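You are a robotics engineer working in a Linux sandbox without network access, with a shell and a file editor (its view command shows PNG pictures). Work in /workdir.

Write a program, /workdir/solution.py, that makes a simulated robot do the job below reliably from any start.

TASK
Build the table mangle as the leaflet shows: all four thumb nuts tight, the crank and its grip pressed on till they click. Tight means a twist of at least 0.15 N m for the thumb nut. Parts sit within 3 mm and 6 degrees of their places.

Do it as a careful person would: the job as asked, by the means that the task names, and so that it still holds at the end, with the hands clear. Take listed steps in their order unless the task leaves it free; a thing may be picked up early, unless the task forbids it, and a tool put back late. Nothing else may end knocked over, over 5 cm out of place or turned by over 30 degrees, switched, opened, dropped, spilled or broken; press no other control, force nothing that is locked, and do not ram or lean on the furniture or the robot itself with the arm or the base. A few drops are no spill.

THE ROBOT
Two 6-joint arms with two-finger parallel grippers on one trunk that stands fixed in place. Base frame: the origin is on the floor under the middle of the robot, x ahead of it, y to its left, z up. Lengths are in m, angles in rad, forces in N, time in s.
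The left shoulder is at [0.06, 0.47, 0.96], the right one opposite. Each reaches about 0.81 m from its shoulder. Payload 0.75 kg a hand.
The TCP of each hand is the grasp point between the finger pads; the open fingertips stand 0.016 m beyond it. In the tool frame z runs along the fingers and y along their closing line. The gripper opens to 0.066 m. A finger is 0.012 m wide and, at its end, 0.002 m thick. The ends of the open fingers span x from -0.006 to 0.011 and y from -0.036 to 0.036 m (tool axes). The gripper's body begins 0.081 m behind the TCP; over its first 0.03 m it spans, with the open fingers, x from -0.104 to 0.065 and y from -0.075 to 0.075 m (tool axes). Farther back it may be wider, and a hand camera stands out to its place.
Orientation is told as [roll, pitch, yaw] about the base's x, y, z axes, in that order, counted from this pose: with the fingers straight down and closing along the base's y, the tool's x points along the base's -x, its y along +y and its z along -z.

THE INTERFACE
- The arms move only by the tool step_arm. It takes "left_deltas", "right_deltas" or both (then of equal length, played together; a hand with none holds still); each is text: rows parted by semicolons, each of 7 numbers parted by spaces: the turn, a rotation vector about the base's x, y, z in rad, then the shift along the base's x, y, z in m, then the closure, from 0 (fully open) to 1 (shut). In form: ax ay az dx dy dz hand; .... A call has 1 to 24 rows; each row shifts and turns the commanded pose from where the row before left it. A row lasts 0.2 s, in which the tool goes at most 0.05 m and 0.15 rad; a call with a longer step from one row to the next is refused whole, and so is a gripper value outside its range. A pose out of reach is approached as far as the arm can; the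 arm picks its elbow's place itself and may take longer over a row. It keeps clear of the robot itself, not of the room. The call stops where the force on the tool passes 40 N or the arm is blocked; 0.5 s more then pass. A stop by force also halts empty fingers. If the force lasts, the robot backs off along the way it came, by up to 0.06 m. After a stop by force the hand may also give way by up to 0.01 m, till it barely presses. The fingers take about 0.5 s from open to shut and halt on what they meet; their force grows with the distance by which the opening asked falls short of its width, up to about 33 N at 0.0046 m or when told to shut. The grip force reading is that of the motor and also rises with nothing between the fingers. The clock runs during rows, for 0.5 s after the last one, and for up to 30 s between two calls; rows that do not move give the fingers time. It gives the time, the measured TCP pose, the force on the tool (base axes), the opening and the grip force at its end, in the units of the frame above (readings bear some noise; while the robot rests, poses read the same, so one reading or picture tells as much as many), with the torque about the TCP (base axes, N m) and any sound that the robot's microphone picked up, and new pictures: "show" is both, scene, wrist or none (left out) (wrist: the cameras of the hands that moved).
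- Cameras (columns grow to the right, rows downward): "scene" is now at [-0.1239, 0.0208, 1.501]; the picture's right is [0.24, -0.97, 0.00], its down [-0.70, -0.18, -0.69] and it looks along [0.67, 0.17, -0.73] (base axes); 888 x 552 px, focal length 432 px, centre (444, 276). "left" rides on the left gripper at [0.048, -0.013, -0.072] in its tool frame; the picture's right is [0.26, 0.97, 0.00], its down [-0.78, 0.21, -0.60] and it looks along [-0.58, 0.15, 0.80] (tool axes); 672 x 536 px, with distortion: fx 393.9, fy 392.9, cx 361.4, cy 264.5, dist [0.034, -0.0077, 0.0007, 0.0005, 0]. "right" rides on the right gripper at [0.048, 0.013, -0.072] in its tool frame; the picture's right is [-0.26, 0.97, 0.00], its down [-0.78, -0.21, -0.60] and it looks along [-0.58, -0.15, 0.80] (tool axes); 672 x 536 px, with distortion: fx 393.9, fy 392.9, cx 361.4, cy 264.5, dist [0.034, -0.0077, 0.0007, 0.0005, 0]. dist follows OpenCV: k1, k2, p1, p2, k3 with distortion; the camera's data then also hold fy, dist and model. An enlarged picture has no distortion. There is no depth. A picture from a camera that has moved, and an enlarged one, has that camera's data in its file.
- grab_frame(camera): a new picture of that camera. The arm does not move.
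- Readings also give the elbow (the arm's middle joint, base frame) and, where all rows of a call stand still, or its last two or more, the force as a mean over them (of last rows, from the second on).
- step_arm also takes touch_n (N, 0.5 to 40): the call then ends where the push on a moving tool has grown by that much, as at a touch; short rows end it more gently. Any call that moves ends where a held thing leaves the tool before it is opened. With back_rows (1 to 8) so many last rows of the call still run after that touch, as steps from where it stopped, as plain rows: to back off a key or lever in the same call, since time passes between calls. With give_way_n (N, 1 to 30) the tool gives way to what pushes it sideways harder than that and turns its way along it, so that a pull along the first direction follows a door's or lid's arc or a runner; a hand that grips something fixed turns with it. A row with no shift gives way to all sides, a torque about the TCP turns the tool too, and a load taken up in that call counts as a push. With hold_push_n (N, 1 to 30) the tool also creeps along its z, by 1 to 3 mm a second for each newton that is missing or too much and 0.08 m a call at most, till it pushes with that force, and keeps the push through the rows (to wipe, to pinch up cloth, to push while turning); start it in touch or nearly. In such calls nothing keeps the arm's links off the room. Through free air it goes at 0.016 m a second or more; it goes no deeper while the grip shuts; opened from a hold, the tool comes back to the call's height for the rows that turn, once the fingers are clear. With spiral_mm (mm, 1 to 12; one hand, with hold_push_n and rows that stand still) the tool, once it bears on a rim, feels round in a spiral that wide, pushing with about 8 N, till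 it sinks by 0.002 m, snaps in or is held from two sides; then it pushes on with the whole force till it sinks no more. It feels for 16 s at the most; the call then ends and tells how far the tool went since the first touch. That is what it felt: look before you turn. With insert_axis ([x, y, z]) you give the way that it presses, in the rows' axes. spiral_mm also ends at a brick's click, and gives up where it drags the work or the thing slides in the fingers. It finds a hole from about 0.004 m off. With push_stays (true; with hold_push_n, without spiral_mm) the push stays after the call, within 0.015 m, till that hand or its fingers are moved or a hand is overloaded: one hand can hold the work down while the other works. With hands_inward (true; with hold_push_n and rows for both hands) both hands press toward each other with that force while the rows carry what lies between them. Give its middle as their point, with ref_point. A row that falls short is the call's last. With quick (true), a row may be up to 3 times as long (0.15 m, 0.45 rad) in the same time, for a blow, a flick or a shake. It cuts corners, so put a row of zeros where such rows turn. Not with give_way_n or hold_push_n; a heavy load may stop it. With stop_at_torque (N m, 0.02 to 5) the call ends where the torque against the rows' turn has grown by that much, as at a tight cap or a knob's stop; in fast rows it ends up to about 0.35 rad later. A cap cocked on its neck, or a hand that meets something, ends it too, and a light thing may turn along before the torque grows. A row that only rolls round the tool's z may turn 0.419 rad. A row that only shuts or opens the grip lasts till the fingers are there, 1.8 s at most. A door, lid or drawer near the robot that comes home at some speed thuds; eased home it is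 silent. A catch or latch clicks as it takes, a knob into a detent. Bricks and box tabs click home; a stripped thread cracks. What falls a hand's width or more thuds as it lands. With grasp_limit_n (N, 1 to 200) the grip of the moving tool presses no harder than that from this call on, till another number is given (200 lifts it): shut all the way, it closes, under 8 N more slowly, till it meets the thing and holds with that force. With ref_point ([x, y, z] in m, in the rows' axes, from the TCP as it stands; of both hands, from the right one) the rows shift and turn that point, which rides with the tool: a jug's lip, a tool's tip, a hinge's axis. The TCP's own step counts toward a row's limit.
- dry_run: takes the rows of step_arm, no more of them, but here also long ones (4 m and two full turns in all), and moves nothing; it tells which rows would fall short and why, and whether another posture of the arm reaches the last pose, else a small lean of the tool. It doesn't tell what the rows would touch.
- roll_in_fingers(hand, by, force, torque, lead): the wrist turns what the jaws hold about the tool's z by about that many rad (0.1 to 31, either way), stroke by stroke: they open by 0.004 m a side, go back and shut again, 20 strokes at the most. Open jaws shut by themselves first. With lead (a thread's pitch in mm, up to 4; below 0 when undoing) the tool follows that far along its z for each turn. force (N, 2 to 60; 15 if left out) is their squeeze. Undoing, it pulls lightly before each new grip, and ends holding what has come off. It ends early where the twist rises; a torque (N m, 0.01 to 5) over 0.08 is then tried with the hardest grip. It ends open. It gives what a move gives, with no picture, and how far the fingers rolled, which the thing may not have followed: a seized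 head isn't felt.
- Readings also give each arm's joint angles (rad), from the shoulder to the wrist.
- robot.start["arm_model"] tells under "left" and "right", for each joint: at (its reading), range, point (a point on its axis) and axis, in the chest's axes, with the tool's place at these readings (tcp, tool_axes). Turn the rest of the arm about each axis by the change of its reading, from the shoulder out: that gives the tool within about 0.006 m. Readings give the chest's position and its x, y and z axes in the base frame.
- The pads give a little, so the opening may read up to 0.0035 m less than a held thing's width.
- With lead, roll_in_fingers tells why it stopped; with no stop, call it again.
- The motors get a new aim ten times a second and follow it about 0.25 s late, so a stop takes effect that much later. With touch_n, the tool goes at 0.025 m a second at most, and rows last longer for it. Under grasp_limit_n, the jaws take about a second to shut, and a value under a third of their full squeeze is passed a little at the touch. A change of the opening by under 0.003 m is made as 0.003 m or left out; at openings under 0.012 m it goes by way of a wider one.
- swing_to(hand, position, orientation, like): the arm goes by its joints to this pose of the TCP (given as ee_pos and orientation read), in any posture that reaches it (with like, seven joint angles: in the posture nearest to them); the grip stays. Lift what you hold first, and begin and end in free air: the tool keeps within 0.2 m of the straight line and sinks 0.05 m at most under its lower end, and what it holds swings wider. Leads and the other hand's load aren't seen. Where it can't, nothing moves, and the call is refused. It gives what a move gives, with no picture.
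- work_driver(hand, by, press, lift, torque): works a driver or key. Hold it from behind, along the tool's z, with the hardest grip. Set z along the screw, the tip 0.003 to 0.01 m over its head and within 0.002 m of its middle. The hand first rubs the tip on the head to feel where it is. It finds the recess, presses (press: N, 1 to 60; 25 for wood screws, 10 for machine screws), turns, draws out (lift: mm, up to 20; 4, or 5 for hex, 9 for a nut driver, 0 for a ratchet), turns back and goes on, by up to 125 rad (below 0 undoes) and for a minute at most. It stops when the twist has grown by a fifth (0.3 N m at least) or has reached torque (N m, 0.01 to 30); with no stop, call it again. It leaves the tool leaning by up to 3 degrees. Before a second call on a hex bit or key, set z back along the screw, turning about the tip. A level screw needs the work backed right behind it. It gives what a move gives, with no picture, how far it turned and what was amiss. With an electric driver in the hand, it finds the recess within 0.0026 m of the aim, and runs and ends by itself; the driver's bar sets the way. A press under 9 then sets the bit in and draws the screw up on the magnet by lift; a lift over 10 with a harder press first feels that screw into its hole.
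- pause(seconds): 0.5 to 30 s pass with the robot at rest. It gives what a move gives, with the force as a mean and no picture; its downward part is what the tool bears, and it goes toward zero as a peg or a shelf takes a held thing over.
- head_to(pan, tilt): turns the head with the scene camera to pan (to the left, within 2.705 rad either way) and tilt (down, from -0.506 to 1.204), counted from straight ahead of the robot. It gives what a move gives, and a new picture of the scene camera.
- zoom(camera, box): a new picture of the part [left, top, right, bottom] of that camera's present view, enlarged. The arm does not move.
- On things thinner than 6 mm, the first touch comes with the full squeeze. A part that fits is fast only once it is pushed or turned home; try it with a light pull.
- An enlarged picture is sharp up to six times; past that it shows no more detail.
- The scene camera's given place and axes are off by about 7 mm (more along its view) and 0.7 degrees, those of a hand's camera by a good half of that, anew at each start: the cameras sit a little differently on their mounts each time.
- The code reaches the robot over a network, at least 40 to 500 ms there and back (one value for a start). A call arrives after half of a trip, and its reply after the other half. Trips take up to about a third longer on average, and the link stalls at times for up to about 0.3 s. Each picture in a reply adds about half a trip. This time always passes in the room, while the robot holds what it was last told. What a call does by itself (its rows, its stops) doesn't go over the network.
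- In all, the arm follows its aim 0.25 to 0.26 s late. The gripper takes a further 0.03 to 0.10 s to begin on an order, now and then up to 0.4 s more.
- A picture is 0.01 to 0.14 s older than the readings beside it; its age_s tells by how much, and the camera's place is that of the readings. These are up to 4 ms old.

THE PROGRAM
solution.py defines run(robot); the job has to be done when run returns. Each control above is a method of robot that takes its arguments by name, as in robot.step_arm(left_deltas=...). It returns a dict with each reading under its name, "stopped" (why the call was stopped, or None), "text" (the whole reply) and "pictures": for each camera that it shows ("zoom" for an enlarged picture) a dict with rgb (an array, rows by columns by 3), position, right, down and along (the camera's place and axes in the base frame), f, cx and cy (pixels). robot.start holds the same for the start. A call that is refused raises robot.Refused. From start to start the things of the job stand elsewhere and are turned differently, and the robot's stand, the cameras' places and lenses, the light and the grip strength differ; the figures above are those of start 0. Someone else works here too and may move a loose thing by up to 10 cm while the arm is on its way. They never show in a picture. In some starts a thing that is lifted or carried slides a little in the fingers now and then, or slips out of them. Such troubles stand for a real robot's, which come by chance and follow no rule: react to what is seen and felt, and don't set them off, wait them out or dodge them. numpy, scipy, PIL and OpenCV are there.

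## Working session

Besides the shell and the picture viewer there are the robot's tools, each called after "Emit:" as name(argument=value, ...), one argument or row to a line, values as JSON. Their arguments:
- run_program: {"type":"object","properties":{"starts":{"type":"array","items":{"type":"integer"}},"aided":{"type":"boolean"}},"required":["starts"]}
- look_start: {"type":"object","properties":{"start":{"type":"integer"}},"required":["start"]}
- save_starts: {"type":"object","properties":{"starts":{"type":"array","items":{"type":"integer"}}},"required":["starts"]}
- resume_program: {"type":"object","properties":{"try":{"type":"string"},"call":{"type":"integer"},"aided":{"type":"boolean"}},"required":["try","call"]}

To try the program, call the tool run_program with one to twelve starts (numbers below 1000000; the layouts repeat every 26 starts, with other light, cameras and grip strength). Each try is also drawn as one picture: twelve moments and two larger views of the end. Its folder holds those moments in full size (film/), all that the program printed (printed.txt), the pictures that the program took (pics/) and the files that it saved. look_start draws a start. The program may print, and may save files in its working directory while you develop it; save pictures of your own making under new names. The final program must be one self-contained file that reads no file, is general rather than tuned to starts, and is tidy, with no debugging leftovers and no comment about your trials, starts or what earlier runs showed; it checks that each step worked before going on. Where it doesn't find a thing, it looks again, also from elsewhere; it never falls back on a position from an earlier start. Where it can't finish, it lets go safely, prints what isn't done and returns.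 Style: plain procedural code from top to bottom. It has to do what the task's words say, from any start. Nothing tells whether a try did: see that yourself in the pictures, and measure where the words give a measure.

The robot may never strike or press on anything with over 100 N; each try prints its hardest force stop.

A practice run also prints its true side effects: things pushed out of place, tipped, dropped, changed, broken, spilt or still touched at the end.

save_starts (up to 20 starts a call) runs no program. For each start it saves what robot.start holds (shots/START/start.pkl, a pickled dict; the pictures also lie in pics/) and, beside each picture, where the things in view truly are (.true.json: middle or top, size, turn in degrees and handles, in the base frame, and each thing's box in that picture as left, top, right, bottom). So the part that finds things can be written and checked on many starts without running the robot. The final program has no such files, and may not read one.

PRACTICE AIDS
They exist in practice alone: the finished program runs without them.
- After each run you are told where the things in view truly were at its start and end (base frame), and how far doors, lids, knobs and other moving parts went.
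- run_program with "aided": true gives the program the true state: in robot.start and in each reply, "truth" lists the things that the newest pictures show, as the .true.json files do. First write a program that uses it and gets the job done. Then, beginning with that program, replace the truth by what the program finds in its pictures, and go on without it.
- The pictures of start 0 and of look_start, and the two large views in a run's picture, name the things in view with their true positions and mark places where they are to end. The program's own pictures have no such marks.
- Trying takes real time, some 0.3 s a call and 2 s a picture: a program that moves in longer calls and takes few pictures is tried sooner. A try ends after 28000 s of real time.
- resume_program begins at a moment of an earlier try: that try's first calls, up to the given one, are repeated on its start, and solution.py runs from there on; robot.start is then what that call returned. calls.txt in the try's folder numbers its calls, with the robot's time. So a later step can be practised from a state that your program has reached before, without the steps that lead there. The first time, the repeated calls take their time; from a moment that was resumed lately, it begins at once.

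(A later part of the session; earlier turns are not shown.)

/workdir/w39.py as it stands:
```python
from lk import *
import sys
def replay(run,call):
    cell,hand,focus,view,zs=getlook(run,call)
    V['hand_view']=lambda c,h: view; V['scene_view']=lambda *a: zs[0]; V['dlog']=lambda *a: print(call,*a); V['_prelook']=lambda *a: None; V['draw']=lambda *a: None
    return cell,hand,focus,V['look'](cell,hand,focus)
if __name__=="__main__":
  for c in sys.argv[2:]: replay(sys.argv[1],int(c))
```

```bash
cd /workdir && cat lg.py st.py | head -80; cat src/devtail.py; python st.py 031_start156 | tail -30
```

```text
import sys,glob,re
d=glob.glob(f'/workdir/runs/{sys.argv[1]}*')[0]; a,b=int(sys.argv[2]),int(sys.argv[3]); pat=sys.argv[4] if len(sys.argv)>4 else ''
for l in open(d+'/log.txt'):
    try: n=int(l[:5])
    except: 
        if a<=n<=b: print(l.rstrip())
        continue
    if a<=n<=b and re.search(pat,l):
        l=l[:5]+l[10:].strip(); l=re.sub(r'\[\s+','[',l); l=re.sub(r'\s+\]',']',l); l=re.sub(r'\s+',' ',l); l=re.sub(r'(?<![\d])-?0\.(?!\d)','0',l); l=re.sub(r'\| \w[\w ]* 0.00/0 \[.*?\] \[.*?\]','',l)
        l=re.sub(r'\[(-?0(\.[012])? ?){3}\]','~',l); l=re.sub(r' F \[.*?\]','',l) if len(sys.argv)<6 else l; l=re.sub(r' \d+\.\ds','',l)
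        print(l[:200])
import sys,glob,re
for d in sorted(glob.glob(f'/workdir/runs/{sys.argv[1]}*')):
    L=open(d+'/log.txt').read().split('\n'); out=[]; cur=None
    for l in L:
        m=re.search(r'^\s*(\d+).*=== STEP (\d+)',l)
        if m: cur=[f's{m[2]}@{m[1]}']; out.append(cur); continue
        if cur is None: cur=['pre']; out.append(cur)
        for k,t in (('pick = False','pickF'),('slide_in = False','slideF'),('fit_part = False','fitF'),('PUT_DOWN','relay'),('SURVEY','survey'),('STOPPED','STOP'),('LOST','LOST'),('s None','noplan'),('Traceback','CRASH'),('seated False','unseated'),('screw_on = False','screwF'),('press_home = False','pressF'),('STUDY','study'),('SEARCH_BENCH','search'),('SET_ASIDE','aside'),('HOLD_DOWN','hold'),('HANG_CRANK','hang'),('SLIP','slip'),('DROP','drop')):
            if k in l and not (t=='survey' and cur[0]=='pre'): cur.append(t)
    def fmt(c):
        r=[]
        for t in c[1:]:
            if r and r[-1][0]==t: r[-1][1]+=1
            else: r.append([t,1])
        return c[0]+('['+' '.join(t+(str(n) if n>1 else '') for t,n in r)+']' if r else '')
    print(d.split('/')[-1],' '.join(map(fmt,out)),'|',L[-2][:50])


# ================= DEV ONLY =================
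import pickle, time, traceback, copy
from PIL import Image, ImageDraw
np.set_printoptions(precision=1, suppress=True, linewidth=220)
DEV = {"calls": 0, "time": 0, "depth": 0, "moves": [], "n": 0, "last": None, "t0": time.time()}
def dlog(*a):
    with open("log.txt", "a") as f: print("%4d %4.0f %s" % (DEV["calls"], DEV["time"], " " * DEV["depth"]), *a, file=f)
class Counted:
    def __init__(s, robot): s.r, s.start, s.Refused = robot, robot.start, robot.Refused
    def __getattr__(s, name):
        def call(**kw):
            if time.time() - DEV["t0"] > DEV_CAP: raise RuntimeError("time cap")
            r = getattr(s.r, name)(**kw); DEV["calls"] += 1; DEV["time"] = r.get("time", DEV["time"]); DEV["last"] = r
            if r.get("stopped"): dlog("STOPPED", name, r["stopped"])
            extra = [l for l in r.get("text", "").split("\n") if l and not l.startswith(("time", "left", "right", "chest", "head pan", "stopped", "stops so far"))]
            if extra and name not in ("grab_frame", "zoom"): dlog("TEXT", name, " | ".join(extra)[:400])
            return r
        return call
def strip(cell):
    shapes = {id(v): k for k, v in SHAPES.items()}
    class P(pickle.Pickler):
        def persistent_id(s, o): return shapes.get(id(o)) if isinstance(o, dict) else "robot" if isinstance(o, Counted) else None
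    return P
def dsave(cell, tag, **more):
    with open("ck_%04d_%s.pkl" % (DEV["calls"], tag), "wb") as f: strip(cell)(f).dump(dict(more, cell=cell, calls=DEV["calls"]))
def dload(path, robot=None):
    class U(pickle.Unpickler):
        def persistent_load(s, k): return robot if k == "robot" else SHAPES[k]
    return U(open(path, "rb")).load()
def mm(v): return np.round(np.asarray(v) * 1000, 1)
def pstr(T): return "%s %s" % (mm(T[:3, 3]), np.round(turn_vector(T[:3, :3]) / DEG, 1))
def wrap(name, before=None, after=None):
    inner = globals()[name]
    def outer(*a, **k):
        c = before(*a, **k) if before else None
        DEV["depth"] += 1; t = time.process_time()
        try: r = inner(*a, **k)
        finally: DEV["depth"] -= 1
        if after: after(r, c, time.process_time() - t, *a, **k)
        return r
    globals()[name] = outer
def draw(view, things, others, name):
    im = Image.fromarray(view["rgb"]); d = ImageDraw.Draw(im); pts, _, _, own = visible_edges(view, things, others, 5.0)
    for (u, v), o in zip(project(view, pts)[0], own): d.point([(u + .5, v + .5), (u + 1.5, v + .5)], fill=(255, 0, 255) if things[o].get("rides") else (0, 255, 255))
    im.save(name, quality=88)
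def _look(r, c, t, cell, hand, focus=()):
    if r is None: return dlog("look", hand["side"], "LOST")
    s = step_of(tool(hand) @ inverse(c[0]), c[0][:3, 3]); held = hand["held"]; txt = ""
    if held:
        g = step_of(hand["grasp"] @ inverse(c[1]), carry(c[1], held["shape"]["middle"])); txt = "| held %.2f/%d %s %s" % (held["score"], held["count"], mm(g[:3]), g[3:] / DEG)
    for f, p in zip(focus, c[2]):
        g = step_of(f["pose"] @ inverse(p), middle_of(f)); txt += " | %s %.2f/%d %s %s" % (f["name"][:9], f["score"], f["count"], mm(g[:3]), g[3:] / DEG)
    dlog("look", hand["side"][0], "%.1fs" % t, mm(s[:3]), s[3:] / DEG, txt)
    os.makedirs("ov", exist_ok=True); draw(r, cell["things"] + bodies(hand, T=tool(hand))[:2], screens_of(cell, hand), "ov/%04d.jpg" % DEV["calls"])
def _prelook(cell, hand, focus):
    os.makedirs("lk", exist_ok=True)
    with open("lk/%04d.pkl" % (DEV["calls"] + 1), "wb") as f: strip(cell)(f).dump(dict(cell=cell, hand=hand, focus=focus))
wrap("pressing_stance", None, lambda r, c, t, cell, part: dlog("stance", r[0] and (r[0]["side"], np.round(r[1][:, 2] * 10), np.round(r[1][:, 0] * 10))))
wrap("look", lambda cell, hand, focus=(): (_prelook(cell, hand, focus) or tool(hand), hand.get("grasp"), [f["pose"] for f in focus]), _look)
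def _follow(r, c, t, cell, hand, path, contact=False, again=2):
    DEV["moves"].append(dict(c, side=hand["side"], path=np.array(path), end=hand["q"].copy(), contact=contact, call=DEV["calls"], read=hand["read"], held=hand["held"] and hand["held"]["name"]))
    A, B = links(hand, path[-1])[2], links(hand, hand["q"])[2]
    if len(path) > 1 or contact: dlog("move", hand["side"][0], len(path), "by", mm(A[:3, 3] - links(hand, c["q"])[2][:3, 3]), "miss", mm(B[:3, 3] - A[:3, 3]), "F", r[hand["side"] + "_contact_force"], "C" * contact)
wrap("follow", lambda cell, hand, *a, **k: dict(q=hand["q"].copy(), aim=hand["aim"].copy(), way=hand["way"].copy(), fr=friction_of(hand, hand["q"])), _follow)
wrap("settle", lambda cell, hand, goal, tol, point=TIP, lever=0.03, loose=Z: (DEV["calls"], misfit(hand, goal, point, lever, loose)[1]), lambda r, c, t, *a, **k: dlog("settle", mm(c[1]), "->", mm(r), "in", DEV["calls"] - c[0]))
wrap("plan", None, lambda r, c, t, cell, part, goals: dlog("plan", part["name"], pstr(part["pose"]), "%.1fs" % t, r and "%s cost %.1f n%d w%.0f z@pick %s z@stop %s %s" % (
    r["hand"]["side"], r["cost"], r["stretches"], r["width"] * 1000, np.round((part["pose"] @ r["grasp"])[:3, 2] * 10), np.round((r["stop"]["pose"] @ r["grasp"])[:3, 2] * 10), "goal" if "turn" in r["stop"] else mm(r["stop"]["pose"][:3, 3]))))
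def _found(r, c, t, cell, *a):
    things = cell["things"]
    for x in things[c:]: dlog("found", x["name"], pstr(x["pose"]), "r%.2f" % x["rating"], "lean" * x["leaning"])
    dlog("find %.1fs missing" % t, missing(things))
wrap("find_parts", lambda cell, *a: len(cell["things"]), _found)
wrap("set_fingers", None, lambda r, c, t, cell, hand, w, **k: dlog("fingers", mm(w), "->", mm(hand["width"]), r[hand["side"] + "_gripper_force"]))
wrap("calibrate_mount", lambda cell, hand: hand["mount"], lambda r, c, t, cell, hand: dlog("mount", "%.2f" % hand["mount score"], pstr(inverse(c) @ hand["mount"])))
for _n in DEV_TRACE:
    wrap(_n, (lambda n: lambda *a, **k: dlog(n.upper()))(_n), (lambda n: lambda r, c, t, *a, **k: dlog(n, "=", r if not isinstance(r, dict) else "dict") if r is not None else None)(_n))
wrap("seated", None, lambda r, c, t, cell, step, part: dlog("seated", r, pstr(part["pose"]), "seat", pstr(seat_of(cell, step)[0])))
wrap("watch_nut", None, lambda r, c, t, cell, hand, nut: dlog("watch", r and mm(r), "in tool", mm(carry(inverse(tool(hand)) @ nut["pose"], 7.5 * MM * Z))))
wrap("wrench", None, lambda r, c, t, *a: dlog("wrench %.2f" % r))
wrap("orbit", None, lambda r, c, t, cell, hand, *a: dlog("orbit tw %.2f w %.1f" % (-hand["wrench"][3:] @ hand["read"][:3, 2], hand["width"] * 1000), np.round(hand["wrench"][:3])))
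wrap("turning_stance", None, lambda r, c, t, cell, nut: dlog("stance", r[0] and (r[0]["side"], round(np.degrees(np.arccos(-r[1][2, 2]))))))
wrap("push", None, lambda r, c, t, cell, hand, f, p: dlog("push %.0f" % norm(f), mm(tool(hand)[:3, 3]), np.round(hand["wrench"][:3]), cell["sounds"]))
wrap("slide_to", None, lambda r, c, t, cell, hand, step, goal, h: dlog("slide_to", mm(h), r, hand["held"] and mm((inverse(seat_of(cell, step)[0]) @ hand["held"]["pose"])[:3, 3])))
wrap("inspect", lambda cell, parts: [p["pose"] for p in parts], lambda r, c, t, cell, parts: [dlog("inspect", p["name"], "%.2f" % p["score"], mm(middle_of(p) - carry(T, p["shape"]["middle"])), "at", mm(middle_of(p))) for p, T in zip(parts, c)])
def _swing(r, c, t, cell, crank):
    dlog("swing %.1f -> %.1f %.2f %.1fs" % (c, swing_of(crank) / DEG, crank["score"], t), "hub", mm(crank["pose"][:3, 3]), "base", pstr(cell["mounted"]["base", 0]["pose"]))
    draw(DEV["head"], cell["things"], screens_of(cell), "ov/%04d.jpg" % DEV["calls"])
wrap("find_swing", lambda cell, crank: swing_of(crank) / DEG, _swing)
wrap("mangle_view", None, lambda r, c, t, *a: DEV.update(head=r))
wrap("rub", None, lambda r, c, t, cell, hand, step, *a: dlog("rub", mm((inverse(seat_of(cell, step)[0]) @ hand["held"]["pose"])[:3, 3])))
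def run(robot):
    robot = Counted(robot); first = 0; cell = None
    try:
        if DEV_RESUME:
            ck = dload(DEV_RESUME, robot); cell, first, DEV["calls"] = ck["cell"], ck["index"], ck["calls"]; cell.setdefault("sounds", ""); cell.setdefault("blanks", []); cell["mounted"].setdefault(("base", 0), cell["things"][2])
        else:
            cell = set_up(robot)
        dlog("origin", mm(cell["origin"]))
        if DEV_SCRIPT: return exec(open("/workdir/" + DEV_SCRIPT).read(), dict(globals(), cell=cell, robot=robot))
        for index in range(first, min(DEV_LAST, len(STEPS))):
            if index in DEV_SKIP: continue
            dsave(cell, "s%02d" % index, index=index); DEV["index"] = index; dlog("=== STEP", index, STEPS[index][:2], "real %.0f cpu %.0f" % (time.time() - DEV["t0"], time.process_time()))
            if not do_step(cell, STEPS[index]):
                print("Not done from", index, STEPS[index][:2]); break
        else:
            dsave(cell, "s%02d" % (index + 1), index=index + 1)
            if index + 1 == len(STEPS):
                STEPS[:] = [s for k, s in enumerate(STEPS) if k not in DEV_SKIP]; dlog("=== STEP 18 finish"); print("AMISS", finish(cell))
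        if not any(hand["held"] for hand in cell["hands"].values()):
            for hand in cell["hands"].values(): park(cell, hand)
    except Exception as e:
        dlog(traceback.format_exc()); print("CRASH", repr(e)[:200])
    finally:
        dlog("END real %.0f cpu %.0f" % (time.time() - DEV["t0"], time.process_time())); pickle.dump(DEV["moves"], open("moves.pkl", "wb"))
        if cell: dsave(cell, "end", index=DEV.get("index", 0))
031_start156 pre s0@24[relay unseated fitF] s1@218 s2@278 s3@322[pickF2 relay] s4@406[study] s5@458 s6@534 s7@628 s8@667 s9@708 s10@752[relay] s11@841 s12@894[screwF2] s13@1337 s14@1478 s15@1621[relay] s16@1769[study relay STOP hold STOP] s17@1933[hang slideF2 fitF relay slideF2 fitF relay slideF2 fitF aside relay study slideF2 fitF relay slideF2 fitF relay slideF2 fitF] | 2894 5113  END real 7447 cpu 348
```

```bash
cd /workdir && cat src/20_models.py src/25_parts.py
```

```text
# ---------------------------------------------------------------- the bench, the parts and the hands (mm)
# Parts are drawn as they stand in the finished mangle: x to the back, y to the left, z up.

BOTH = (-1, 1)
PIN = np.array([0, -21.7, -51.6])


def span(half, middle=0.0):
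    return middle - half, middle + half


def frame_leg(side):
    return solid([(side * x, s * y, z) for s in BOTH for x, y, z in (
        (8.6, 8, 36), (36, 8, 36), (8.6, 8, 141.2), (36, 8, 141.2), (9.8, 6.8, 143), (34.8, 6.8, 143))])


def roller(stub):
    return shape([rod(20, span(80), Y, bevels=(2, 2)), rod(8, (80, 113), Y), rod(8, (-113, -80), Y)]
                 + [rod(4, (-133, -113), Y, bevels=(0.5, 0))] * stub, spacing=1.5)


def crank(*more):
    return shape([rod(11, (-22, 0), Y), block(span(6.6), (-21.7, -14.4), (-58, -6), foot=0.7, corner=0.7), rod(3.9, (-46, -21.7), Y, PIN * Z, (0.6, 0)), *more],
                 [hole(5.3, (0, 0, 0), Y), hole(5.3, (0, -22, 0), -Y)], spacing=0.7)


def pan():
    """The pan: four walls, a floor, and the edges of its rounded outline."""
    walls = [block(span(0.7, s * 48.3), span(77), (0, 19.6)) for s in BOTH] + [block(span(48), span(0.7, s * 77.3), (0, 19.6)) for s in BOTH]
    hull = shape([block(span(49), span(78), (0, 19.6), foot=1.3, corner=5)], spacing=1.5)
    return dict(shape(walls + [block(span(48), span(77), (0, 1.5))], spacing=2), **{key: hull[key] for key in EDGE_KEYS})


def finger(side):
    """A finger, its pad in the plane y = 0. Only the outline near its tip is matched in pictures."""
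    wedge = solid([(x, side * y, 16) for x in (-1.55, 8.35) for y in (0.14, 1.86)]
                  + [(x, side * y, -36) for x in (-19.8, 18.75) for y in (5.1, 24.7)])
    root = solid([(x, side * y, z) for z, xs, ys in ((-36, (-20, 20), (5, 26)), (-42, (-27, 27), (5, 31)), (-52, (-28, 28), (5, 33)),
                                                     (-70, (-24, 24), (5, 33))) for x in xs for y in ys])
    model = shape([wedge, root], spacing=0.8)
    keep = model["points"][:, 2] > -22 * MM
    return dict(model, **{key: model[key][keep] for key in EDGE_KEYS if key != "sharp"}, sharp=np.zeros(keep.sum(), bool))


SHAPES = {
    "board": shape([block((-230.4, 69.8), span(369.8), (-10, 0))], spacing=3),
    "holders": shape(
        [block(span(43, 5.2), span(15, y), (0, 14.1)) for y in (255, 330)]
        + [block(span(3.3, x + s * 12.4), span(4.9, y), (0, 26.3), top=0.6) for x in (-121.2, -191.2) for y in (-100, 100) for s in BOTH]
        + [block(span(9.1, x), span(4.9, y), (0, 16)) for x in (-121.2, -191.2) for y in (-100, 100)]
        + [rod(4.6, (0, 9.4), at=(35.3, -347, 0)), block((-18.4, -8.8), span(7.8, -347), (0, 13.5))],
        [square(span(37, 5.2), span(9, y), 14.11) for y in (255, 330)], spacing=1.5),
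    "base": shape(
        [block(span(59.8), span(112.3), (3.5, 16.2), top=1.5, corner=1.6)]
        + [block(span(41.6), span(13.5, s * 95), (16.2, 36), top=1.3) for s in BOTH]
        + [block(span(2, s * 53.3), span(49.7), (16.2, 21.2), top=1) for s in BOTH],
        [square(span(37.6), span(9.5, s * 95), 36.01) for s in BOTH], spacing=1.5),
    "drip pan": pan(),
    "frame": shape([block(span(36), span(8), (0, 36))] + [frame_leg(s) for s in BOTH]
                   + [rod(3, (143, 158), at=(s * 24, 0, 0), bevels=(0, 0.9)) for s in BOTH], spacing=1.0),
    "lower bearing": shape(
        [block(span(8.05), span(13.6), (0, 15.9))]
        + [block((s * 8.05, s * 16), (t * 8.6, t * 13.6), (0, 15.9)) for s in BOTH for t in BOTH]
        + [block((s * 8.6, s * 16), (t * 8.6, t * 13.6), (15.9, 22.7), top=1.2) for s in BOTH for t in BOTH], spacing=0.7),
    "upper bearing": shape(
        [block(span(8.05), span(13.6), (6.8, 22.8)), rod(3, (22.8, 31.8), bevels=(0, 0.9))]
        + [block((s * 8.05, s * 16), (t * 8.6, t * 13.6), (6.8, 22.8)) for s in BOTH for t in BOTH]
        + [block((s * 8.6, s * 16), (t * 8.6, t * 13.6), (0, 6.8), foot=1.2) for s in BOTH for t in BOTH], spacing=0.7),
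    "drive roller": roller(1),
    "top roller": roller(0),
    "buffer": shape([block(span(7.9), span(13.9), (0, 17.6))], [hole(3.85, (0, 0, 17.6), Z), hole(3.85, (0, 0, 0), -Z)], spacing=0.7),
    "top bar": shape(
        [block(span(35.9), (s * 83.1, s * 106.9), (0, 7.8)) for s in BOTH]
        + [block(span(14.7), span(83.1), (0, 7.7)), block(span(8), span(61.5), (7.7, 26), top=2)],
        [hole(3.95, (s * 24, t * 95, 7.8), Z) for s in BOTH for t in BOTH], spacing=1.2),
    "thumb nut": shape([rod(8.05, (0, 3.8)), rod(10.8, (3.8, 14.9))], [hole(3.95, (0, 0, 14.9), Z), hole(3.95, (0, 0, 0), -Z)], spacing=0.7),
    "crank": crank(),
    "grip": shape([rod(11, (-40, 0), Y, bevels=(2.5, 0))], [hole(5.1, (0, 0, 0), Y)], spacing=0.7),
    "crank with grip": crank(rod(11, (-41, -1), Y, PIN, (2.5, 0))),
    "table": shape([block((-236, 330), span(388), (-40, -10))], spacing=8),
    "leaflet": shape([solid([(x + back, y, z) for x, z in ((84, -10), (176, 288)) for y in (-232, 204) for back in (0, 40)])], spacing=8),
    "palm": shape([block((-36, 40), span(76), (-94, -66)), block((42, 66), span(12), (-91, -68)), block((-28, 28), span(28), (-140, -94)),
                   solid([(x, y, z) for y in span(29) for x, z in ((-28, -108), (-28, -125), (-66, -128), (-106, -107), (-93, -83), (-55, -100))])],
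                  spacing=4),
    "wrist": shape([block(span(38), span(36), (-222, -135))], spacing=6),
    "forearm": shape([block(span(30), span(38), (-110, 15)), block(span(27), span(30), (-300, -110))], spacing=8),
    "upper arm": shape([block((-65, 35), span(45), (0, 340))], spacing=12),
    "platform": shape([block((-300, 183), span(700), (-170, -124))] + [rod(72, (-124, 25), at=(60, s * 470, 0)) for s in BOTH], spacing=8),
    "left finger": finger(1),
    "right finger": finger(-1),
}


# ---------------------------------------------------------------- what is known of each kind of part

def spins(axis, count):
    return [turn(axis * 2 * np.pi * k / count) for k in range(count)]


def around(axis, centres, width, depth, cost=0.0):
    """Pinches across a cylinder, from all sides."""
    return [(centre, R @ X, width, depth, cost) for centre in centres for R in spins(axis, 24)[:12]]


# count; colour; the turns that leave it looking the same; the directions that point down when it
# lies stably; where its holder keeps it; and its pinches: middle (mm), closing line, width (mm), how
# far the fingertips pass that middle (mm), cost.
KINDS = {
    "drip pan": dict(
        count=1, colour="steel", same=spins(Z, 2), downs=[-Z], homes=[],
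        pinches=[((s * 48.3, y, 11), X, 1.4, 2, abs(y) / 60) for s in BOTH for y in (-55, -28, 0, 28, 55)]
        + [((x, s * 77.3, 11), Y, 1.4, 2, 0.7 + abs(x) / 60) for s in BOTH for x in (-25, 0, 25)]),
    "frame": dict(
        count=2, colour="green", same=spins(Z, 2), downs=[-Z, Y], homes=[spot(5.2, y, 0) for y in (255, 330)],
        pinches=[((s * 21, 0, z), Y, 16, 2, cost) for s in BOTH for z, cost in ((110, 0), (95, 0.2))]
        + [((s * 22.3, 0, 85), X, 27.4, 3, 5) for s in BOTH]),
    "lower bearing": dict(
        count=2, colour="brass", same=spins(Z, 2), downs=[-Z, Z, Y, X], homes=[],
        pinches=[((0, 0, 8.5), Y, 27.2, 1, 0), ((0, 0, 9.5), X, 16.1, 1, 1), ((0, 0, 5), Y, 27.2, 1, 0.5)]
        + [((s * 10, 0, 13), Y, 27.2, 1, 2) for s in BOTH] + [((0, s * 11, 12), X, 32, 1, 2.5) for s in BOTH]),
    "upper bearing": dict(
        count=2, colour="cream", same=spins(Z, 2), downs=[-Z, Y, X], homes=[],
        pinches=[((0, 0, 14), Y, 27.2, 1, 0), ((0, 0, 16), X, 16.1, 1, 1), ((0, 0, 18), Y, 27.2, 1, 0.7)]
        + [((s * 10, 0, 14), Y, 27.2, 1, 2) for s in BOTH] + [((0, s * 11, 14), X, 32, 1, 2.5) for s in BOTH]),
    "drive roller": dict(
        count=1, colour="blue", same=spins(Y, 24), axis=Y, downs=[-Z], homes=[spot(-191.2, 0, 24)],
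        pinches=[pinch for y in (-28, -14, 0, 14, 28) for pinch in around(Y, [(0, y, 0)], 40, 5, abs(y) / 25)]),
    "top roller": dict(
        count=1, colour="cream", same=spins(Y, 24), axis=Y, downs=[-Z], homes=[spot(-121.2, 0, 24)],
        pinches=[pinch for y in (-28, -14, 0, 14, 28) for pinch in around(Y, [(0, y, 0)], 40, 5, abs(y) / 25)]),
    "buffer": dict(
        count=2, colour="red", same=spins(Z, 2) + [turn(np.pi * X), turn(np.pi * Y)], downs=[-Z, X, Y], homes=[],
        pinches=[((0, 0, 8.8), Y, 27.8, 1, 0), ((0, 0, 8.8), X, 15.8, 1, 0.3), ((0, 0, 8.8), Z, 17.6, 1, 0.3)]),
    "top bar": dict(
        count=1, colour="green", same=spins(Z, 2), downs=[-Z], homes=[],
        pinches=[((0, y, 15), X, 16, 1, abs(y) / 25) for y in (-30, -15, 0, 15, 30)]),
    "thumb nut": dict(
        count=4, colour="black", same=spins(Z, 24), axis=Z, downs=[-Z, Z, X], homes=[],
        pinches=around(Z, [(0, 0, 9)], 21.6, 1.5)),
    "crank": dict(
        count=1, colour="steel", same=[np.eye(3)], downs=[unit([1, 0, -0.076]), unit([-1, 0, -0.076]), Y],
        homes=[spot(35.3, -347, 0, np.column_stack([-Y, -Z, X]))],
        pinches=around(Y, [(0, -11, 0)], 22, 2.5) + around(Y, [(0, -7, 0)], 22, 2.5, 0.4) + around(Y, [(0, -4.5, 0)], 22, 2.5, 1)
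        + around(Y, [(0, -31, -51.7)], 7.8, 1.5, 2.5) + [((0, -18, -22), X, 13.2, 2, 2), ((0, -18, -24), Y, 7.3, 3, 2)]),
    "grip": dict(
        count=1, colour="red", same=spins(Y, 24), axis=Y, downs=[-Z, Y], homes=[],
        pinches=around(Y, [(0, -22, 0)], 22, 2.5) + around(Y, [(0, -29, 0)], 22, 2.5, 0.4)),
}


def thing_at(name, T, **more):
    return dict(name=name, shape=SHAPES[name], pose=T, **more)


def centred(name, R, middle):
    """The pose of a part that is turned by R and has its middle at the given point."""
    return pose(middle - R @ SHAPES[name]["middle"], R)


def lying_turns(name, count):
    """The orientations in which a part lies stably, count to a full turn about the vertical."""
    kind = KINDS[name]
    return [yaw @ turn_between(down, -Z) for down in kind["downs"]
            for yaw in spins(Z, count)[:1 if abs(kind.get("axis", 0 * Z) @ down) > 0.9 else count]]


def turn_apart(name, A, B):
    """The angle between two orientations of a part, its symmetry aside."""
    kind = KINDS[name]
    if "axis" in kind:
        return angle_between(A @ kind["axis"], B @ kind["axis"])
    return min(norm(turn_vector(A.T @ B @ same)) for same in kind["same"])
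```

```bash
cd /workdir && python lg.py 031_start156 1933 2230 "plan|slide_to|rub|STOP|swing|fit_part|move.*C|push|look.*crank" F | cut -c1-175 | head -150
```

```text
1933 swing 6.3 -> 2.0 0.64 hub [-0.7 -112.3 76.1] base ~ ~
1933 fit_part = True
1933 plan grip [-182.4 -362.7 11.2] [-0.3 -0.1 102.2] right cost 2.1 n1 w22 z@pick [-3. -3. -9.] z@stop [7. 3. -7.] goal
1949 plan grip [-183.1 -364.2 54.8] [-1.2 0.5 102.6] right cost 1.8 n1 w22 z@pick [-3. -3. -9.] z@stop [7. 3. -6.] goal
1953 look r [4.9 -6.5 -2.5] [-0.1 -0.6 -0.7] | held 0.42/130 ~ [-0.4 -0.7 0.2] | crank 0.61/274 ~ [0.1 0.6 0.2]
1956 look r [-0.2 0.2 -0.4] ~ | held 0.43/130 ~ [-0.3 0 0.2] | crank 0.60/170 ~ ~
1959 look r ~ ~ | held 0.64/145 [1. -0.6 -1.4] [-0.1 1. 0.6] | crank 0.69/138 ~ ~
1966 look r ~ ~ | held 0.64/145 ~ ~ | crank 0.71/124 ~ ~
1969 look r ~ ~ | held 0.65/145 ~ ~ | crank 0.69/126 ~ ~
1970 move r 5 by [0 12.5 -0.1] miss [4.3 -8.9 -1.7] F [-4.9, -9.6, 3.2] C
1973 look r ~ ~ | held 0.64/145 [0 0 -0.3] [-0.1 -2.8 0.1] | crank 0.69/123 [1.6 0 0.3] [0 -3.2 -0.2]
1974 move r 21 by [-1.3 3. 1.7] miss [1.2 -2.4 -2.3] F [-0.9, -4.0, 0.1] C
1974 rub [1.1 -23.3 -2.3]
1975 move r 5 by [-1. 10. 2.3] miss [6.1 -9.8 -2.3] F [1.3, -2.6, -0.7] C
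1978 look r [-0.2 -0.1 -0.3] ~ | held 0.65/145 ~ [-0.1 -0.9 0.1] | crank 0.67/133 [0.9 0.1 -0.1] [0.1 -2.3 0]
1979 move r 2 by [0 -3. 0] miss [-0.4 0.9 -2.8] F [8.3, 8.7, -4.6] C
1981 look r [0 0 -0.3] ~ | held 0.66/145 ~ ~ | crank 0.49/137 ~ ~
1988 look r [0.4 0.1 0.2] ~ | held 0.64/145 ~ ~ | crank 0.47/127 ~ ~
1995 look r [0.1 -0.3 -0.2] ~ | held 0.66/145 ~ ~ | crank 0.51/118 ~ ~
2002 look r ~ ~ | held 0.66/145 ~ ~ | crank 0.50/124 ~ ~
2003 move r 6 by [0.1 13.5 -0.1] miss [4.1 -10.3 -1.9] F [-4.0, -6.6, 0.2] C
2006 look r [0 -0.3 -0.3] ~ | held 0.65/144 ~ [0 -0.3 0] | crank 0.68/130 [0.5 0.1 0] [0.1 -1.4 0]
2007 move r 21 by [-2.8 2.1 2.9] miss [-1.3 -1.5 -4.3] F [-0.3, 0.1, -1.7] C
2007 rub [-1.6 -23.3 -4.7]
2008 move r 6 by [1.4 11.9 4.2] miss [4.1 -11.2 -5.3] F [0.6, -0.7, -1.8] C
2011 look r [0.2 -0.6 -0.5] ~ | held 0.63/141 ~ ~ | crank 0.63/128 [2.5 0.1 0.6] [0 -6.4 0.1]
2011 slide_to 14.3 False [-2.3 -24. -8.1]
2014 look r [0.5 -1.1 0] ~ | held 0.63/144 ~ ~ | crank 0.59/172 ~ ~
2017 look r [0.1 0.3 0.1] ~ | held 0.65/144 ~ ~ | crank 0.64/181 ~ ~
2020 look r [-0.2 0.1 -0.3] ~ | held 0.64/144 ~ ~ | crank 0.66/126 ~ ~
2027 look r [0.6 -0.3 -0.2] ~ | held 0.64/144 ~ ~ | crank 0.65/157 ~ ~
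2034 look r ~ ~ | held 0.64/144 ~ ~ | crank 0.65/158 ~ ~
2041 look r [0.2 0 0.3] ~ | held 0.64/144 ~ ~ | crank 0.66/153 ~ ~
2048 look r [-0.1 -0.2 -0.4] ~ | held 0.65/144 ~ ~ | crank 0.65/150 ~ ~
2055 look r ~ ~ | held 0.65/133 ~ ~ | crank 0.64/154 ~ ~
2062 look r ~ ~ | held 0.65/144 ~ ~ | crank 0.64/153 ~ ~
2063 move r 7 by [0.2 17.4 0.6] miss [3.8 -9. -3.7] F [-1.0, -4.0, 0.3] C
2066 look r [0.1 -0.6 -0.5] ~ | held 0.66/144 ~ ~ | crank 0.63/142 [1.9 0.1 0.6] [0.2 -5.6 0]
2067 move r 21 by [0.8 2.1 4.7] miss [-1.1 -1.7 -4.] F [6.2, 4.2, -2.5] C
2067 rub [-1.2 -23.9 -4.3]
2068 move r 5 by [1.1 10.1 4.] miss [4.3 -9.9 -4.7] F [-14.5, -19.9, 2.7] C
2071 look r [-0.2 -0.2 0.3] ~ | held 0.65/132 ~ [0.1 -0.5 0] | crank 0.60/163 [1.6 0 0.7] [-0.1 -3.6 0.3]
2072 move r 2 by [0 -3. 0] miss [-1.2 -0.1 -3.5] F [-4.5, -5.1, 0.0] C
2074 look r [0.1 -0.2 -0.5] ~ | held 0.66/132 ~ ~ | crank 0.60/170 ~ ~
2081 look r ~ ~ | held 0.65/133 ~ ~ | crank 0.59/165 ~ ~
2088 look r ~ ~ | held 0.66/133 ~ ~ | crank 0.59/162 ~ ~
2095 look r ~ ~ | held 0.67/133 ~ ~ | crank 0.60/169 ~ ~
2096 move r 7 by [-0.6 15.7 -0.8] miss [5.7 -10.8 -4.2] F [-5.3, -11.6, -0.7] C
2099 look r [-0.2 -0.1 -0.3] ~ | held 0.66/132 [0.1 0 -0.5] [0 -4. 0] | crank 0.57/174 [1.1 -0.1 0.4] [-0.1 -1.7 0]
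2100 move r 21 by [-3.3 3.2 4.6] miss [-0.4 -0.9 0.3] F [7.6, 10.5, -1.9] C
2100 rub [0.2 -21.9 0.6]
2101 move r 5 by [0.3 10.7 -0.4] miss [4.4 -9.9 -1.4] F [-4.9, -7.1, 0.3] C
2104 look r [-0.8 -0.6 -0.6] ~ | held 0.66/126 [0.2 0 -0.8] [-0.1 -8.1 0.4] | crank 0.55/163 [0.7 -0.1 0.3] [-0.1 -1.1 -0.1]
2104 slide_to 14.3 False [-0.1 -22.1 0.1]
2107 look r [0.7 -1.3 0] ~ | held 0.65/126 ~ ~ | crank 0.56/204 [-0.6 0.5 -0.2] [0.4 1.9 0.3]
2107 fit_part = False
2107 plan grip [20.5 -172. 27.9] [8.3 -59.1 2.5] right cost 8.0 n2 w22 z@pick [7. 2. -7.] z@stop [-1. 2. -10.] [-185. -187.7 11.]
2112 move r 4 by [0.6 -0.2 -10.7] miss [0.1 -0.1 1.5] F [6.4, 7.5, -1.4] C
2116 plan grip [-184.9 -187.7 11.] [0 0 -30.] right cost 1.7 n1 w22 z@pick [2. 3. -9.] z@stop [7. 4. -7.] goal
2128 plan grip [-182.4 -184.7 55.4] [-0.1 -0.2 -29.4] right cost 1.8 n1 w22 z@pick [2. 3. -9.] z@stop [7. 4. -7.] goal
2131 look r [2.4 -4.5 -1.4] ~ | held 0.42/131 ~ ~ | crank 0.59/293 [0 -0.5 0] [-0.5 -0.1 -0.3]
2134 look r ~ ~ | held 0.45/133 [-0.2 0 0.3] [0.3 -0.3 0] | crank 0.55/252 ~ ~
2137 look r ~ ~ | held 0.66/144 [0.9 -0.6 -1.3] [0.1 1. 0.9] | crank 0.62/181 ~ ~
2144 look r ~ ~ | held 0.66/146 ~ ~ | crank 0.56/195 ~ ~
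2145 move r 6 by [0.1 13.7 0.1] miss [4.1 -9.2 -5.6] F [-3.2, -6.4, -0.2] C
2148 look r [-0.2 -0.5 0] ~ | held 0.65/147 ~ [-0.1 -1.1 0] | crank 0.57/176 [0.5 0.1 0.3] [0.2 -1.3 0.1]
2149 move r 21 by [-3. 2.4 5.5] miss [0.7 -2.3 -2.7] F [6.4, 5.9, -2.4] C
2149 rub [0.7 -24.5 -2.7]
2150 move r 5 by [-0.7 10.7 2.6] miss [4.2 -10.1 -4.3] F [-1.3, -4.2, 1.2] C
2153 look r [-0.2 0 -0.7] ~ | held 0.65/147 ~ [0 -0.8 -0.1] | crank 0.56/178 [0.3 1. 0.1] [0 -0.3 0.1]
2154 move r 2 by [0 -3. 0] miss [-0.4 -1.4 -3.9] F [6.3, 7.2, -2.7] C
2156 look r ~ ~ | held 0.66/147 ~ ~ | crank 0.52/201 ~ ~
2163 look r [-0.3 0.3 -0.4] ~ | held 0.66/147 ~ ~ | crank 0.52/175 ~ ~
2170 look r [0.3 0 0] ~ | held 0.65/147 ~ ~ | crank 0.52/175 ~ ~
2177 look r [0.2 -0.2 -0.3] ~ | held 0.64/147 ~ ~ | crank 0.50/172 ~ ~
2178 move r 6 by [0.2 13.2 -0.7] miss [8.5 -10.1 0.5] F [-4.9, -8.6, 1.9] C
2181 look r [0.7 -0.1 1.1] ~ | held 0.66/144 [0 0 -0.4] [-0.1 -4.4 -0.3] | crank 0.58/157 [0.4 0.1 0.2] [0.2 -0.6 -0.3]
2182 move r 21 by [-9.8 3.3 -3.] miss [3.9 -2.6 -0.3] F [-2.9, -3.0, -2.2] C
2182 rub [3.5 -24.7 -0.5]
2183 move r 6 by [-3.8 12.9 0.3] miss [9.2 -12.3 -0.5] F [2.9, -2.3, -1.4] C
2186 look r [-1. -0.7 -1.4] ~ | held 0.67/145 ~ [-0.1 -1.5 0] | crank 0.58/187 [0 -0.5 0] ~
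2186 slide_to 14.3 False [8. -24.8 -1.7]
2189 look r [0.5 -0.9 -0.4] ~ | held 0.67/145 ~ ~ | crank 0.52/185 [-0.4 0.8 -0.3] [0.1 1.8 -0.1]
2192 look r ~ ~ | held 0.68/144 ~ ~ | crank 0.56/193 ~ ~
2195 look r [0.4 -0.1 0.2] ~ | held 0.66/146 ~ ~ | crank 0.50/195 ~ ~
2198 look r ~ ~ | held 0.68/144 ~ ~ | crank 0.56/158 ~ ~
2205 look r ~ ~ | held 0.68/145 ~ ~ | crank 0.53/152 ~ ~
2212 look r ~ ~ | held 0.65/146 ~ ~ | crank 0.54/154 ~ ~
2219 look r ~ ~ | held 0.65/146 ~ ~ | crank 0.57/153 ~ ~
2220 move r 6 by [0.5 13.8 0] miss [5. -10.5 -6.3] F [-4.5, -7.9, 1.3] C
2223 look r [0 -0.5 -0.6] ~ | held 0.67/144 ~ [0 -1.7 0.1] | crank 0.52/167 [0.3 -0.4 0.2] [0 -1.5 0.1]
2224 move r 21 by [-3.5 2.5 8.6] miss [-0.7 -2.2 -7.6] F [14.6, 14.8, -5.8] C
2224 rub [-1.1 -25.3 -8.]
2225 move r 6 by [0.6 10.6 7.6] miss [3.9 -9.9 -9.6] F [2.5, -1.5, -2.1] C
2228 look r [-0.2 -0.8 -0.1] ~ | held 0.66/144 ~ [0 -1.6 0] | crank 0.55/162 [0.1 -0.5 0.2] [0.1 -0.5 0.2]
2230 look r ~ ~ | held 0.66/144 ~ ~ | crank 0.55/163 ~ ~
```

```bash
cd /workdir && cat w40.py; ls runs/031_start156 | head -50; H=35 python w40.py 031_start156 1969 1973 2144 2148
```

```text
from w39 import *
from PIL import ImageDraw
def crop(view,things,others,point,half_mm,size=400,dots=True):
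    px,depth=project(view,point); h=half_mm*MM*view['f']/depth; s=size/(2*h)
    im=Image.fromarray(view['rgb']).point(lambda v:255*(v/255)**.7).transform((size,size),Image.EXTENT,(px[0]+.5-h,px[1]+.5-h,px[0]+.5+h,px[1]+.5+h),Image.BICUBIC); dr=ImageDraw.Draw(im)
    pts,_,_,own=visible_edges(view,things,others,7/s)
    for (u,v),o in zip((project(view,pts)[0]-px+h)*s,own):
        if dots: dr.rectangle([u-.5,v-.5,u+.5,v+.5],fill=(255,255,0) if things[o].get('rides') else (0,255,255))
    return im
if __name__=="__main__":
  ims=[];lab=[]; H=float(os.environ.get('H',35))
  for a in sys.argv[2:]:
    c,h,f,view,zs=getlook(sys.argv[1],int(a)); cell,hand,focus,v=replay(sys.argv[1],int(a))
    p=hand['held']['pose'][:3,3] if hand['held'] else middle_of(focus[0])
    ims.append(crop(v,cell['things']+bodies(hand,T=tool(hand))[:2],screens_of(cell,hand),p,H)); lab.append(a)
    if zs[0]: ims.append(crop(zs[0],cell['things']+bodies(hand,T=tool(hand))[:2],screens_of(cell),p,H)); lab.append(a)
  sheet(ims,cols=4,labels=lab); os.system('rm -rf ov lk log.txt')
calls.txt
ck_0024_s00.pkl
ck_0218_s01.pkl
ck_0278_s02.pkl
ck_0322_s03.pkl
ck_0406_s04.pkl
ck_0458_s05.pkl
ck_0534_s06.pkl
ck_0628_s07.pkl
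ck_0667_s08.pkl
ck_0708_s09.pkl
ck_0752_s10.pkl
ck_0841_s11.pkl
ck_0894_s12.pkl
ck_1337_s13.pkl
ck_1478_s14.pkl
ck_1621_s15.pkl
ck_1769_s16.pkl
ck_1933_s17.pkl
ck_2894_end.pkl
film
film.png
lk
log.txt
moves.pkl
ov
pics
printed.txt
solution.py
1969 look r 1.2s [ 0.   0.  -0.1] [-0. -0. -0.] | held 0.65/145 [-0.  0.  0.] [-0. -0.  0.] | crank 0.69/126 [-0. -0.  0.] [-0.  0. -0.]
1973 look r 1.2s [ 0.1 -0.2 -0.2] [0.  0.1 0. ] | held 0.64/145 [ 0.  -0.  -0.3] [-0.1 -2.8  0.1] | crank 0.69/123 [ 1.6 -0.   0.3] [-0.  -3.2 -0.2]
2144 look r 1.1s [ 0.1 -0.2 -0.1] [-0.  0. -0.] | held 0.66/146 [ 0.   0.  -0.1] [-0.1 -0.1  0. ] | crank 0.56/195 [ 0.  0. -0.] [ 0.  0. -0.]
2148 look r 1.1s [-0.2 -0.5 -0. ] [0.1 0.  0.1] | held 0.65/147 [ 0.   0.  -0.1] [-0.1 -1.1 -0. ] | crank 0.57/176 [0.5 0.1 0.3] [ 0.2 -1.3  0.1]
```

View /workdir/pics/m.png

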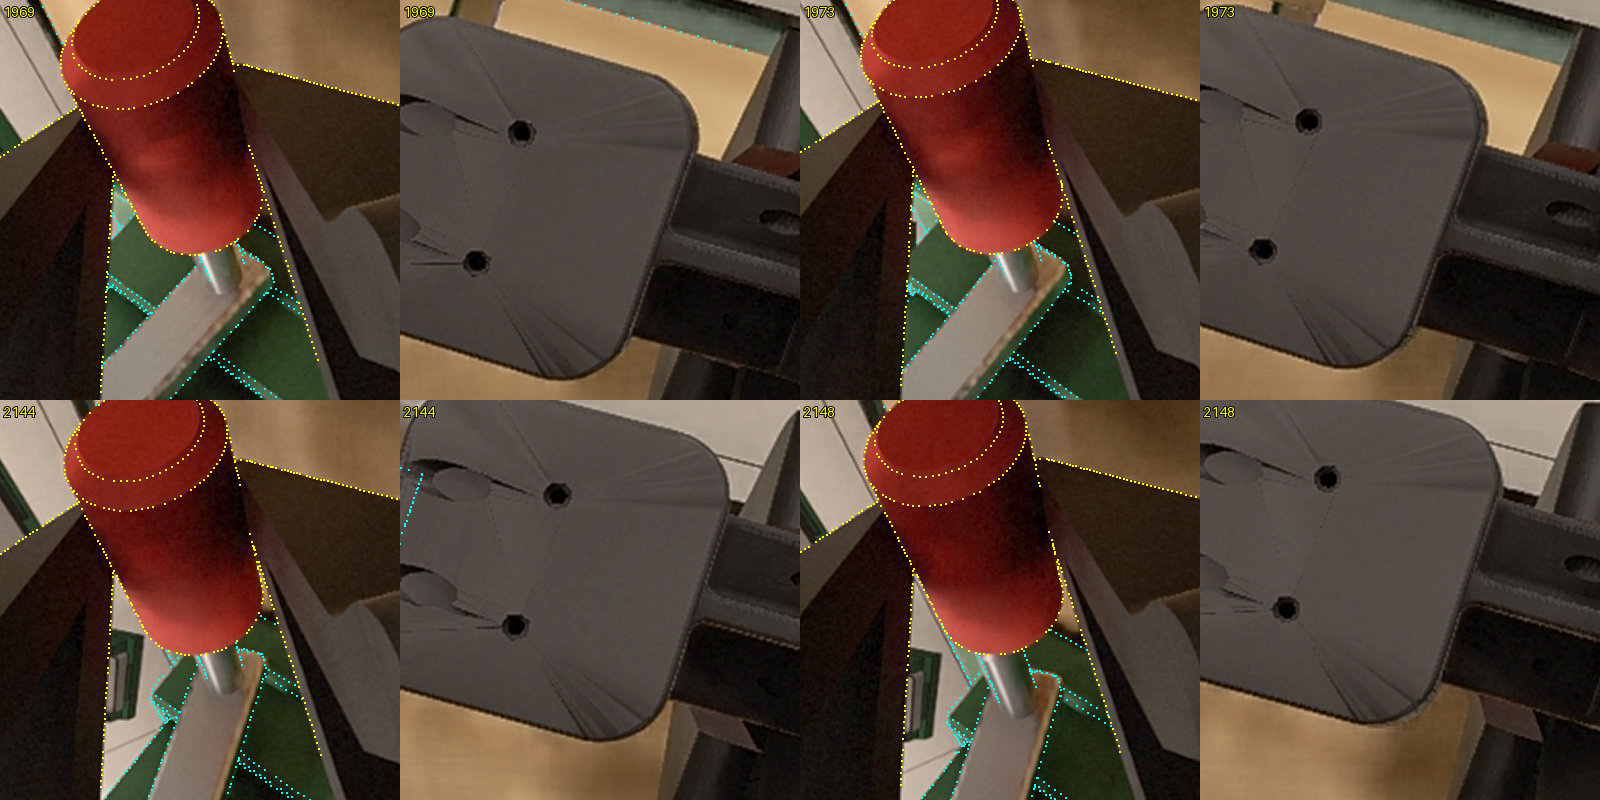

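```bash
cd /workdir && for r in 029_start105 029_start107 029_start116 029_start127 030_start105 030_start130 030_start137 030_start152 031_start174 031_start181 031_start156; do n=$(grep "=== STEP 17" runs/$r/log.txt | awk '{print $1}'); [ -z "$n" ] && continue; echo "## $r"; python lg.py $r $n 9999 "plan grip.*goal|slide_to|STOP|press_home =" | sed 's/plan grip.*right/R/; s/plan grip.*left/L/; s/z@pick.*z@stop//' | awk '!s[$2 $3 $4 $5 $6 $7 $8 $9]++' | cut -c1-100 | head -24; done
```

```text
## 029_start105
1538 R cost 0.4 n1 w22  [0 3. -9.] goal
1558 R cost 0.3 n1 w22  [0 3. -9.] goal
1620 slide_to 17.3 True [-0.4 -15. -1.5]
1689 slide_to 17.3 True [-0.9 -17.4 2.2]
1713 STOPPED step_arm stopped in row 4 (right hand): the force on the tool passed its limit at 40 N 
1725 STOPPED step_arm stopped in row 3 (right hand): the force on the tool passed its limit at 40 N 
1733 slide_to 1.0 False [11.1 -3.9 14.4]
1734 STOPPED step_arm stopped in row 7 (right hand): the force on the tool passed its limit at 40 N 
1736 R cost 0.3 n1 w22  [0 3. -10.] goal
1757 STOPPED step_arm stopped in row 5 (right hand): the arm was blocked; the commanded pose is now 
  File "solution.py", line 2432, in run
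    if not do_step(cell, STEPS[index]):
           ~~~~~~~^^^^^^^^^^^^^^^^^^^^
  File "solution.py", line 2282, in do_step
    elif route and fit_part(cell, holder, step, route["stop"]):
  File "solution.py", line 2371, in outer
    try: r = inner(*a, **k)
  File "solution.py", line 2242, in fit_part
    if not insert(cell, hand, step, goal):
  File "solution.py", line 2190, in insert
    if slide_in(cell, hand, step, goal):
  File "solution.py", line 2164, in slide_in
    if not slide_to(cell, hand, step, goal, height):
  File "solution.py", line 2135, in slide_to
## 030_start105
 787 press_home = True
 856 R cost 0.8 n1 w22  [7. 2. -7.] goal
 874 R cost 0.5 n1 w22  [7. 2. -7.] goal
 926 slide_to 14.3 False [7.6 -23.1 -3.]
 947 slide_to 14.3 True [2.4 -16.3 1.]
 951 slide_to 1.0 True [0 -0.9 0.6]
  File "solution.py", line 2573, in run
    if index + 1 == len(STEPS): print("AMISS", finish(cell))
                                               ~~~~~~^^^^^^
  File "solution.py", line 2428, in finish
    crank, parts = cell["mounted"]["crank", 0], [cell["mounted"][step[:2]] for step in STEPS[:-1]]
KeyError: ('thumb nut', (-1, 1))
## 030_start137
 718 press_home = True
 718 R cost 3.0 n1 w22  [7. 2. -7.] goal
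 734 R cost 2.4 n1 w22  [7. 2. -7.] goal
 755 slide_to 14.3 True [0.9 -13.5 1.6]
 759 slide_to 1.0 True [0.4 -1.7 1.6]
  File "solution.py", line 2573, in run
    if index + 1 == len(STEPS): print("AMISS", finish(cell))
                                               ~~~~~~^^^^^^
  File "solution.py", line 2428, in finish
    crank, parts = cell["mounted"]["crank", 0], [cell["mounted"][step[:2]] for step in STEPS[:-1]]
KeyError: ('thumb nut', (-1, 1))
## 030_start152
 789 press_home = True
 842 L cost 7.6 n1 w22  [7. 0 -7.] goal
 876 L cost 3.5 n1 w22  [7. 0 -7.] goal
 899 L cost 3.4 n1 w22  [7. 0 -7.] goal
 933 slide_to 14.3 True [1.4 -16.1 0.1]
 937 slide_to 1.0 True [1.3 0.6 -0.3]
  File "solution.py", line 2573, in run
    if index + 1 == len(STEPS): print("AMISS", finish(cell))
                                               ~~~~~~^^^^^^
  File "solution.py", line 2428, in finish
    crank, parts = cell["mounted"]["crank", 0], [cell["mounted"][step[:2]] for step in STEPS[:-1]]
KeyError: ('thumb nut', (-1, 1))
## 031_start174
1120 R cost 0.6 n1 w22  [7. 2. -7.] goal
1198 slide_to 14.3 False [-0.9 -23.5 -1.2]
1219 slide_to 14.3 True [-0.9 -18.3 0.6]
1220 STOPPED step_arm stopped in row 5 (right hand): the force on the tool passed its limit at 40 N 
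1264 slide_to 1.0 False [-0.1 -17.6 0.7]
1276 R cost 1.0 n1 w22  [0 5. -9.] goal
1292 R cost 0.3 n1 w22  [0 5. -9.] goal
1350 slide_to 14.3 False [3.9 -24.3 -5.4]
1406 slide_to 14.3 False [4.2 -24.4 -2.3]
1409 R cost 1.6 n1 w22  [7. 4. -6.] goal
1433 slide_to 14.3 True [-1.7 -13.9 0.6]
1437 slide_to 1.0 True [-0.4 -3.3 1.]
1451 press_home = True
## 031_start181
1167 R cost 1.5 n1 w22  [4. 5. -8.] goal
1179 R cost 1.1 n1 w22  [4. 5. -8.] goal
1195 STOPPED step_arm stopped in row 7 (right hand): the force on the tool passed its limit at 40 N 
1232 slide_to 14.3 False [-0.1 -22.4 2.]
1233 STOPPED step_arm stopped in row 3 (right hand): the force on the tool passed its limit at 40 N 
1283 slide_to 14.3 False [-0.1 -31.2 -10.1]
1295 R cost 1.5 n1 w22  [7. 3. -7.] goal
1312 R cost 1.0 n1 w22  [7. 3. -7.] goal
1335 slide_to 14.3 True [0.2 -14.4 1.6]
1339 slide_to 1.0 True [-0.2 -2.6 1.4]
1370 press_home = True
## 031_start156
1933 R cost 2.1 n1 w22  [7. 3. -7.] goal
1949 R cost 1.8 n1 w22  [7. 3. -6.] goal
2011 slide_to 14.3 False [-2.3 -24. -8.1]
2104 slide_to 14.3 False [-0.1 -22.1 0.1]
2116 R cost 1.7 n1 w22  [7. 4. -7.] goal
2128 R cost 1.8 n1 w22  [7. 4. -7.] goal
2186 slide_to 14.3 False [8. -24.8 -1.7]
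2260 slide_to 14.3 False [-0.1 -26. -12.7]
2331 slide_to 14.3 False [0.8 -22.6 0.6]
2416 slide_to 14.3 False [1.4 -29.1 1.8]
2428 R cost 1.9 n1 w22  [7. 4. -7.] goal
2506 slide_to 14.3 False [1.4 -26.5 -9.]
2550 slide_to 14.3 False [2.3 -27.5 0.6]
2577 R cost 1.6 n1 w22  [7. 4. -7.] goal
2628 slide_to 14.3 False [2.3 -23.2 -4.5]
2714 slide_to 14.3 False [-1.5 -46.9 -3.8]
2726 R cost 2.1 n1 w22  [7. 4. -7.] goal
2740 R cost 1.5 n1 w22  [7. 3. -7.] goal
2805 slide_to 14.3 False [1.2 -25. -2.6]
2891 slide_to 14.3 False [1. -31.7 1.6]
```

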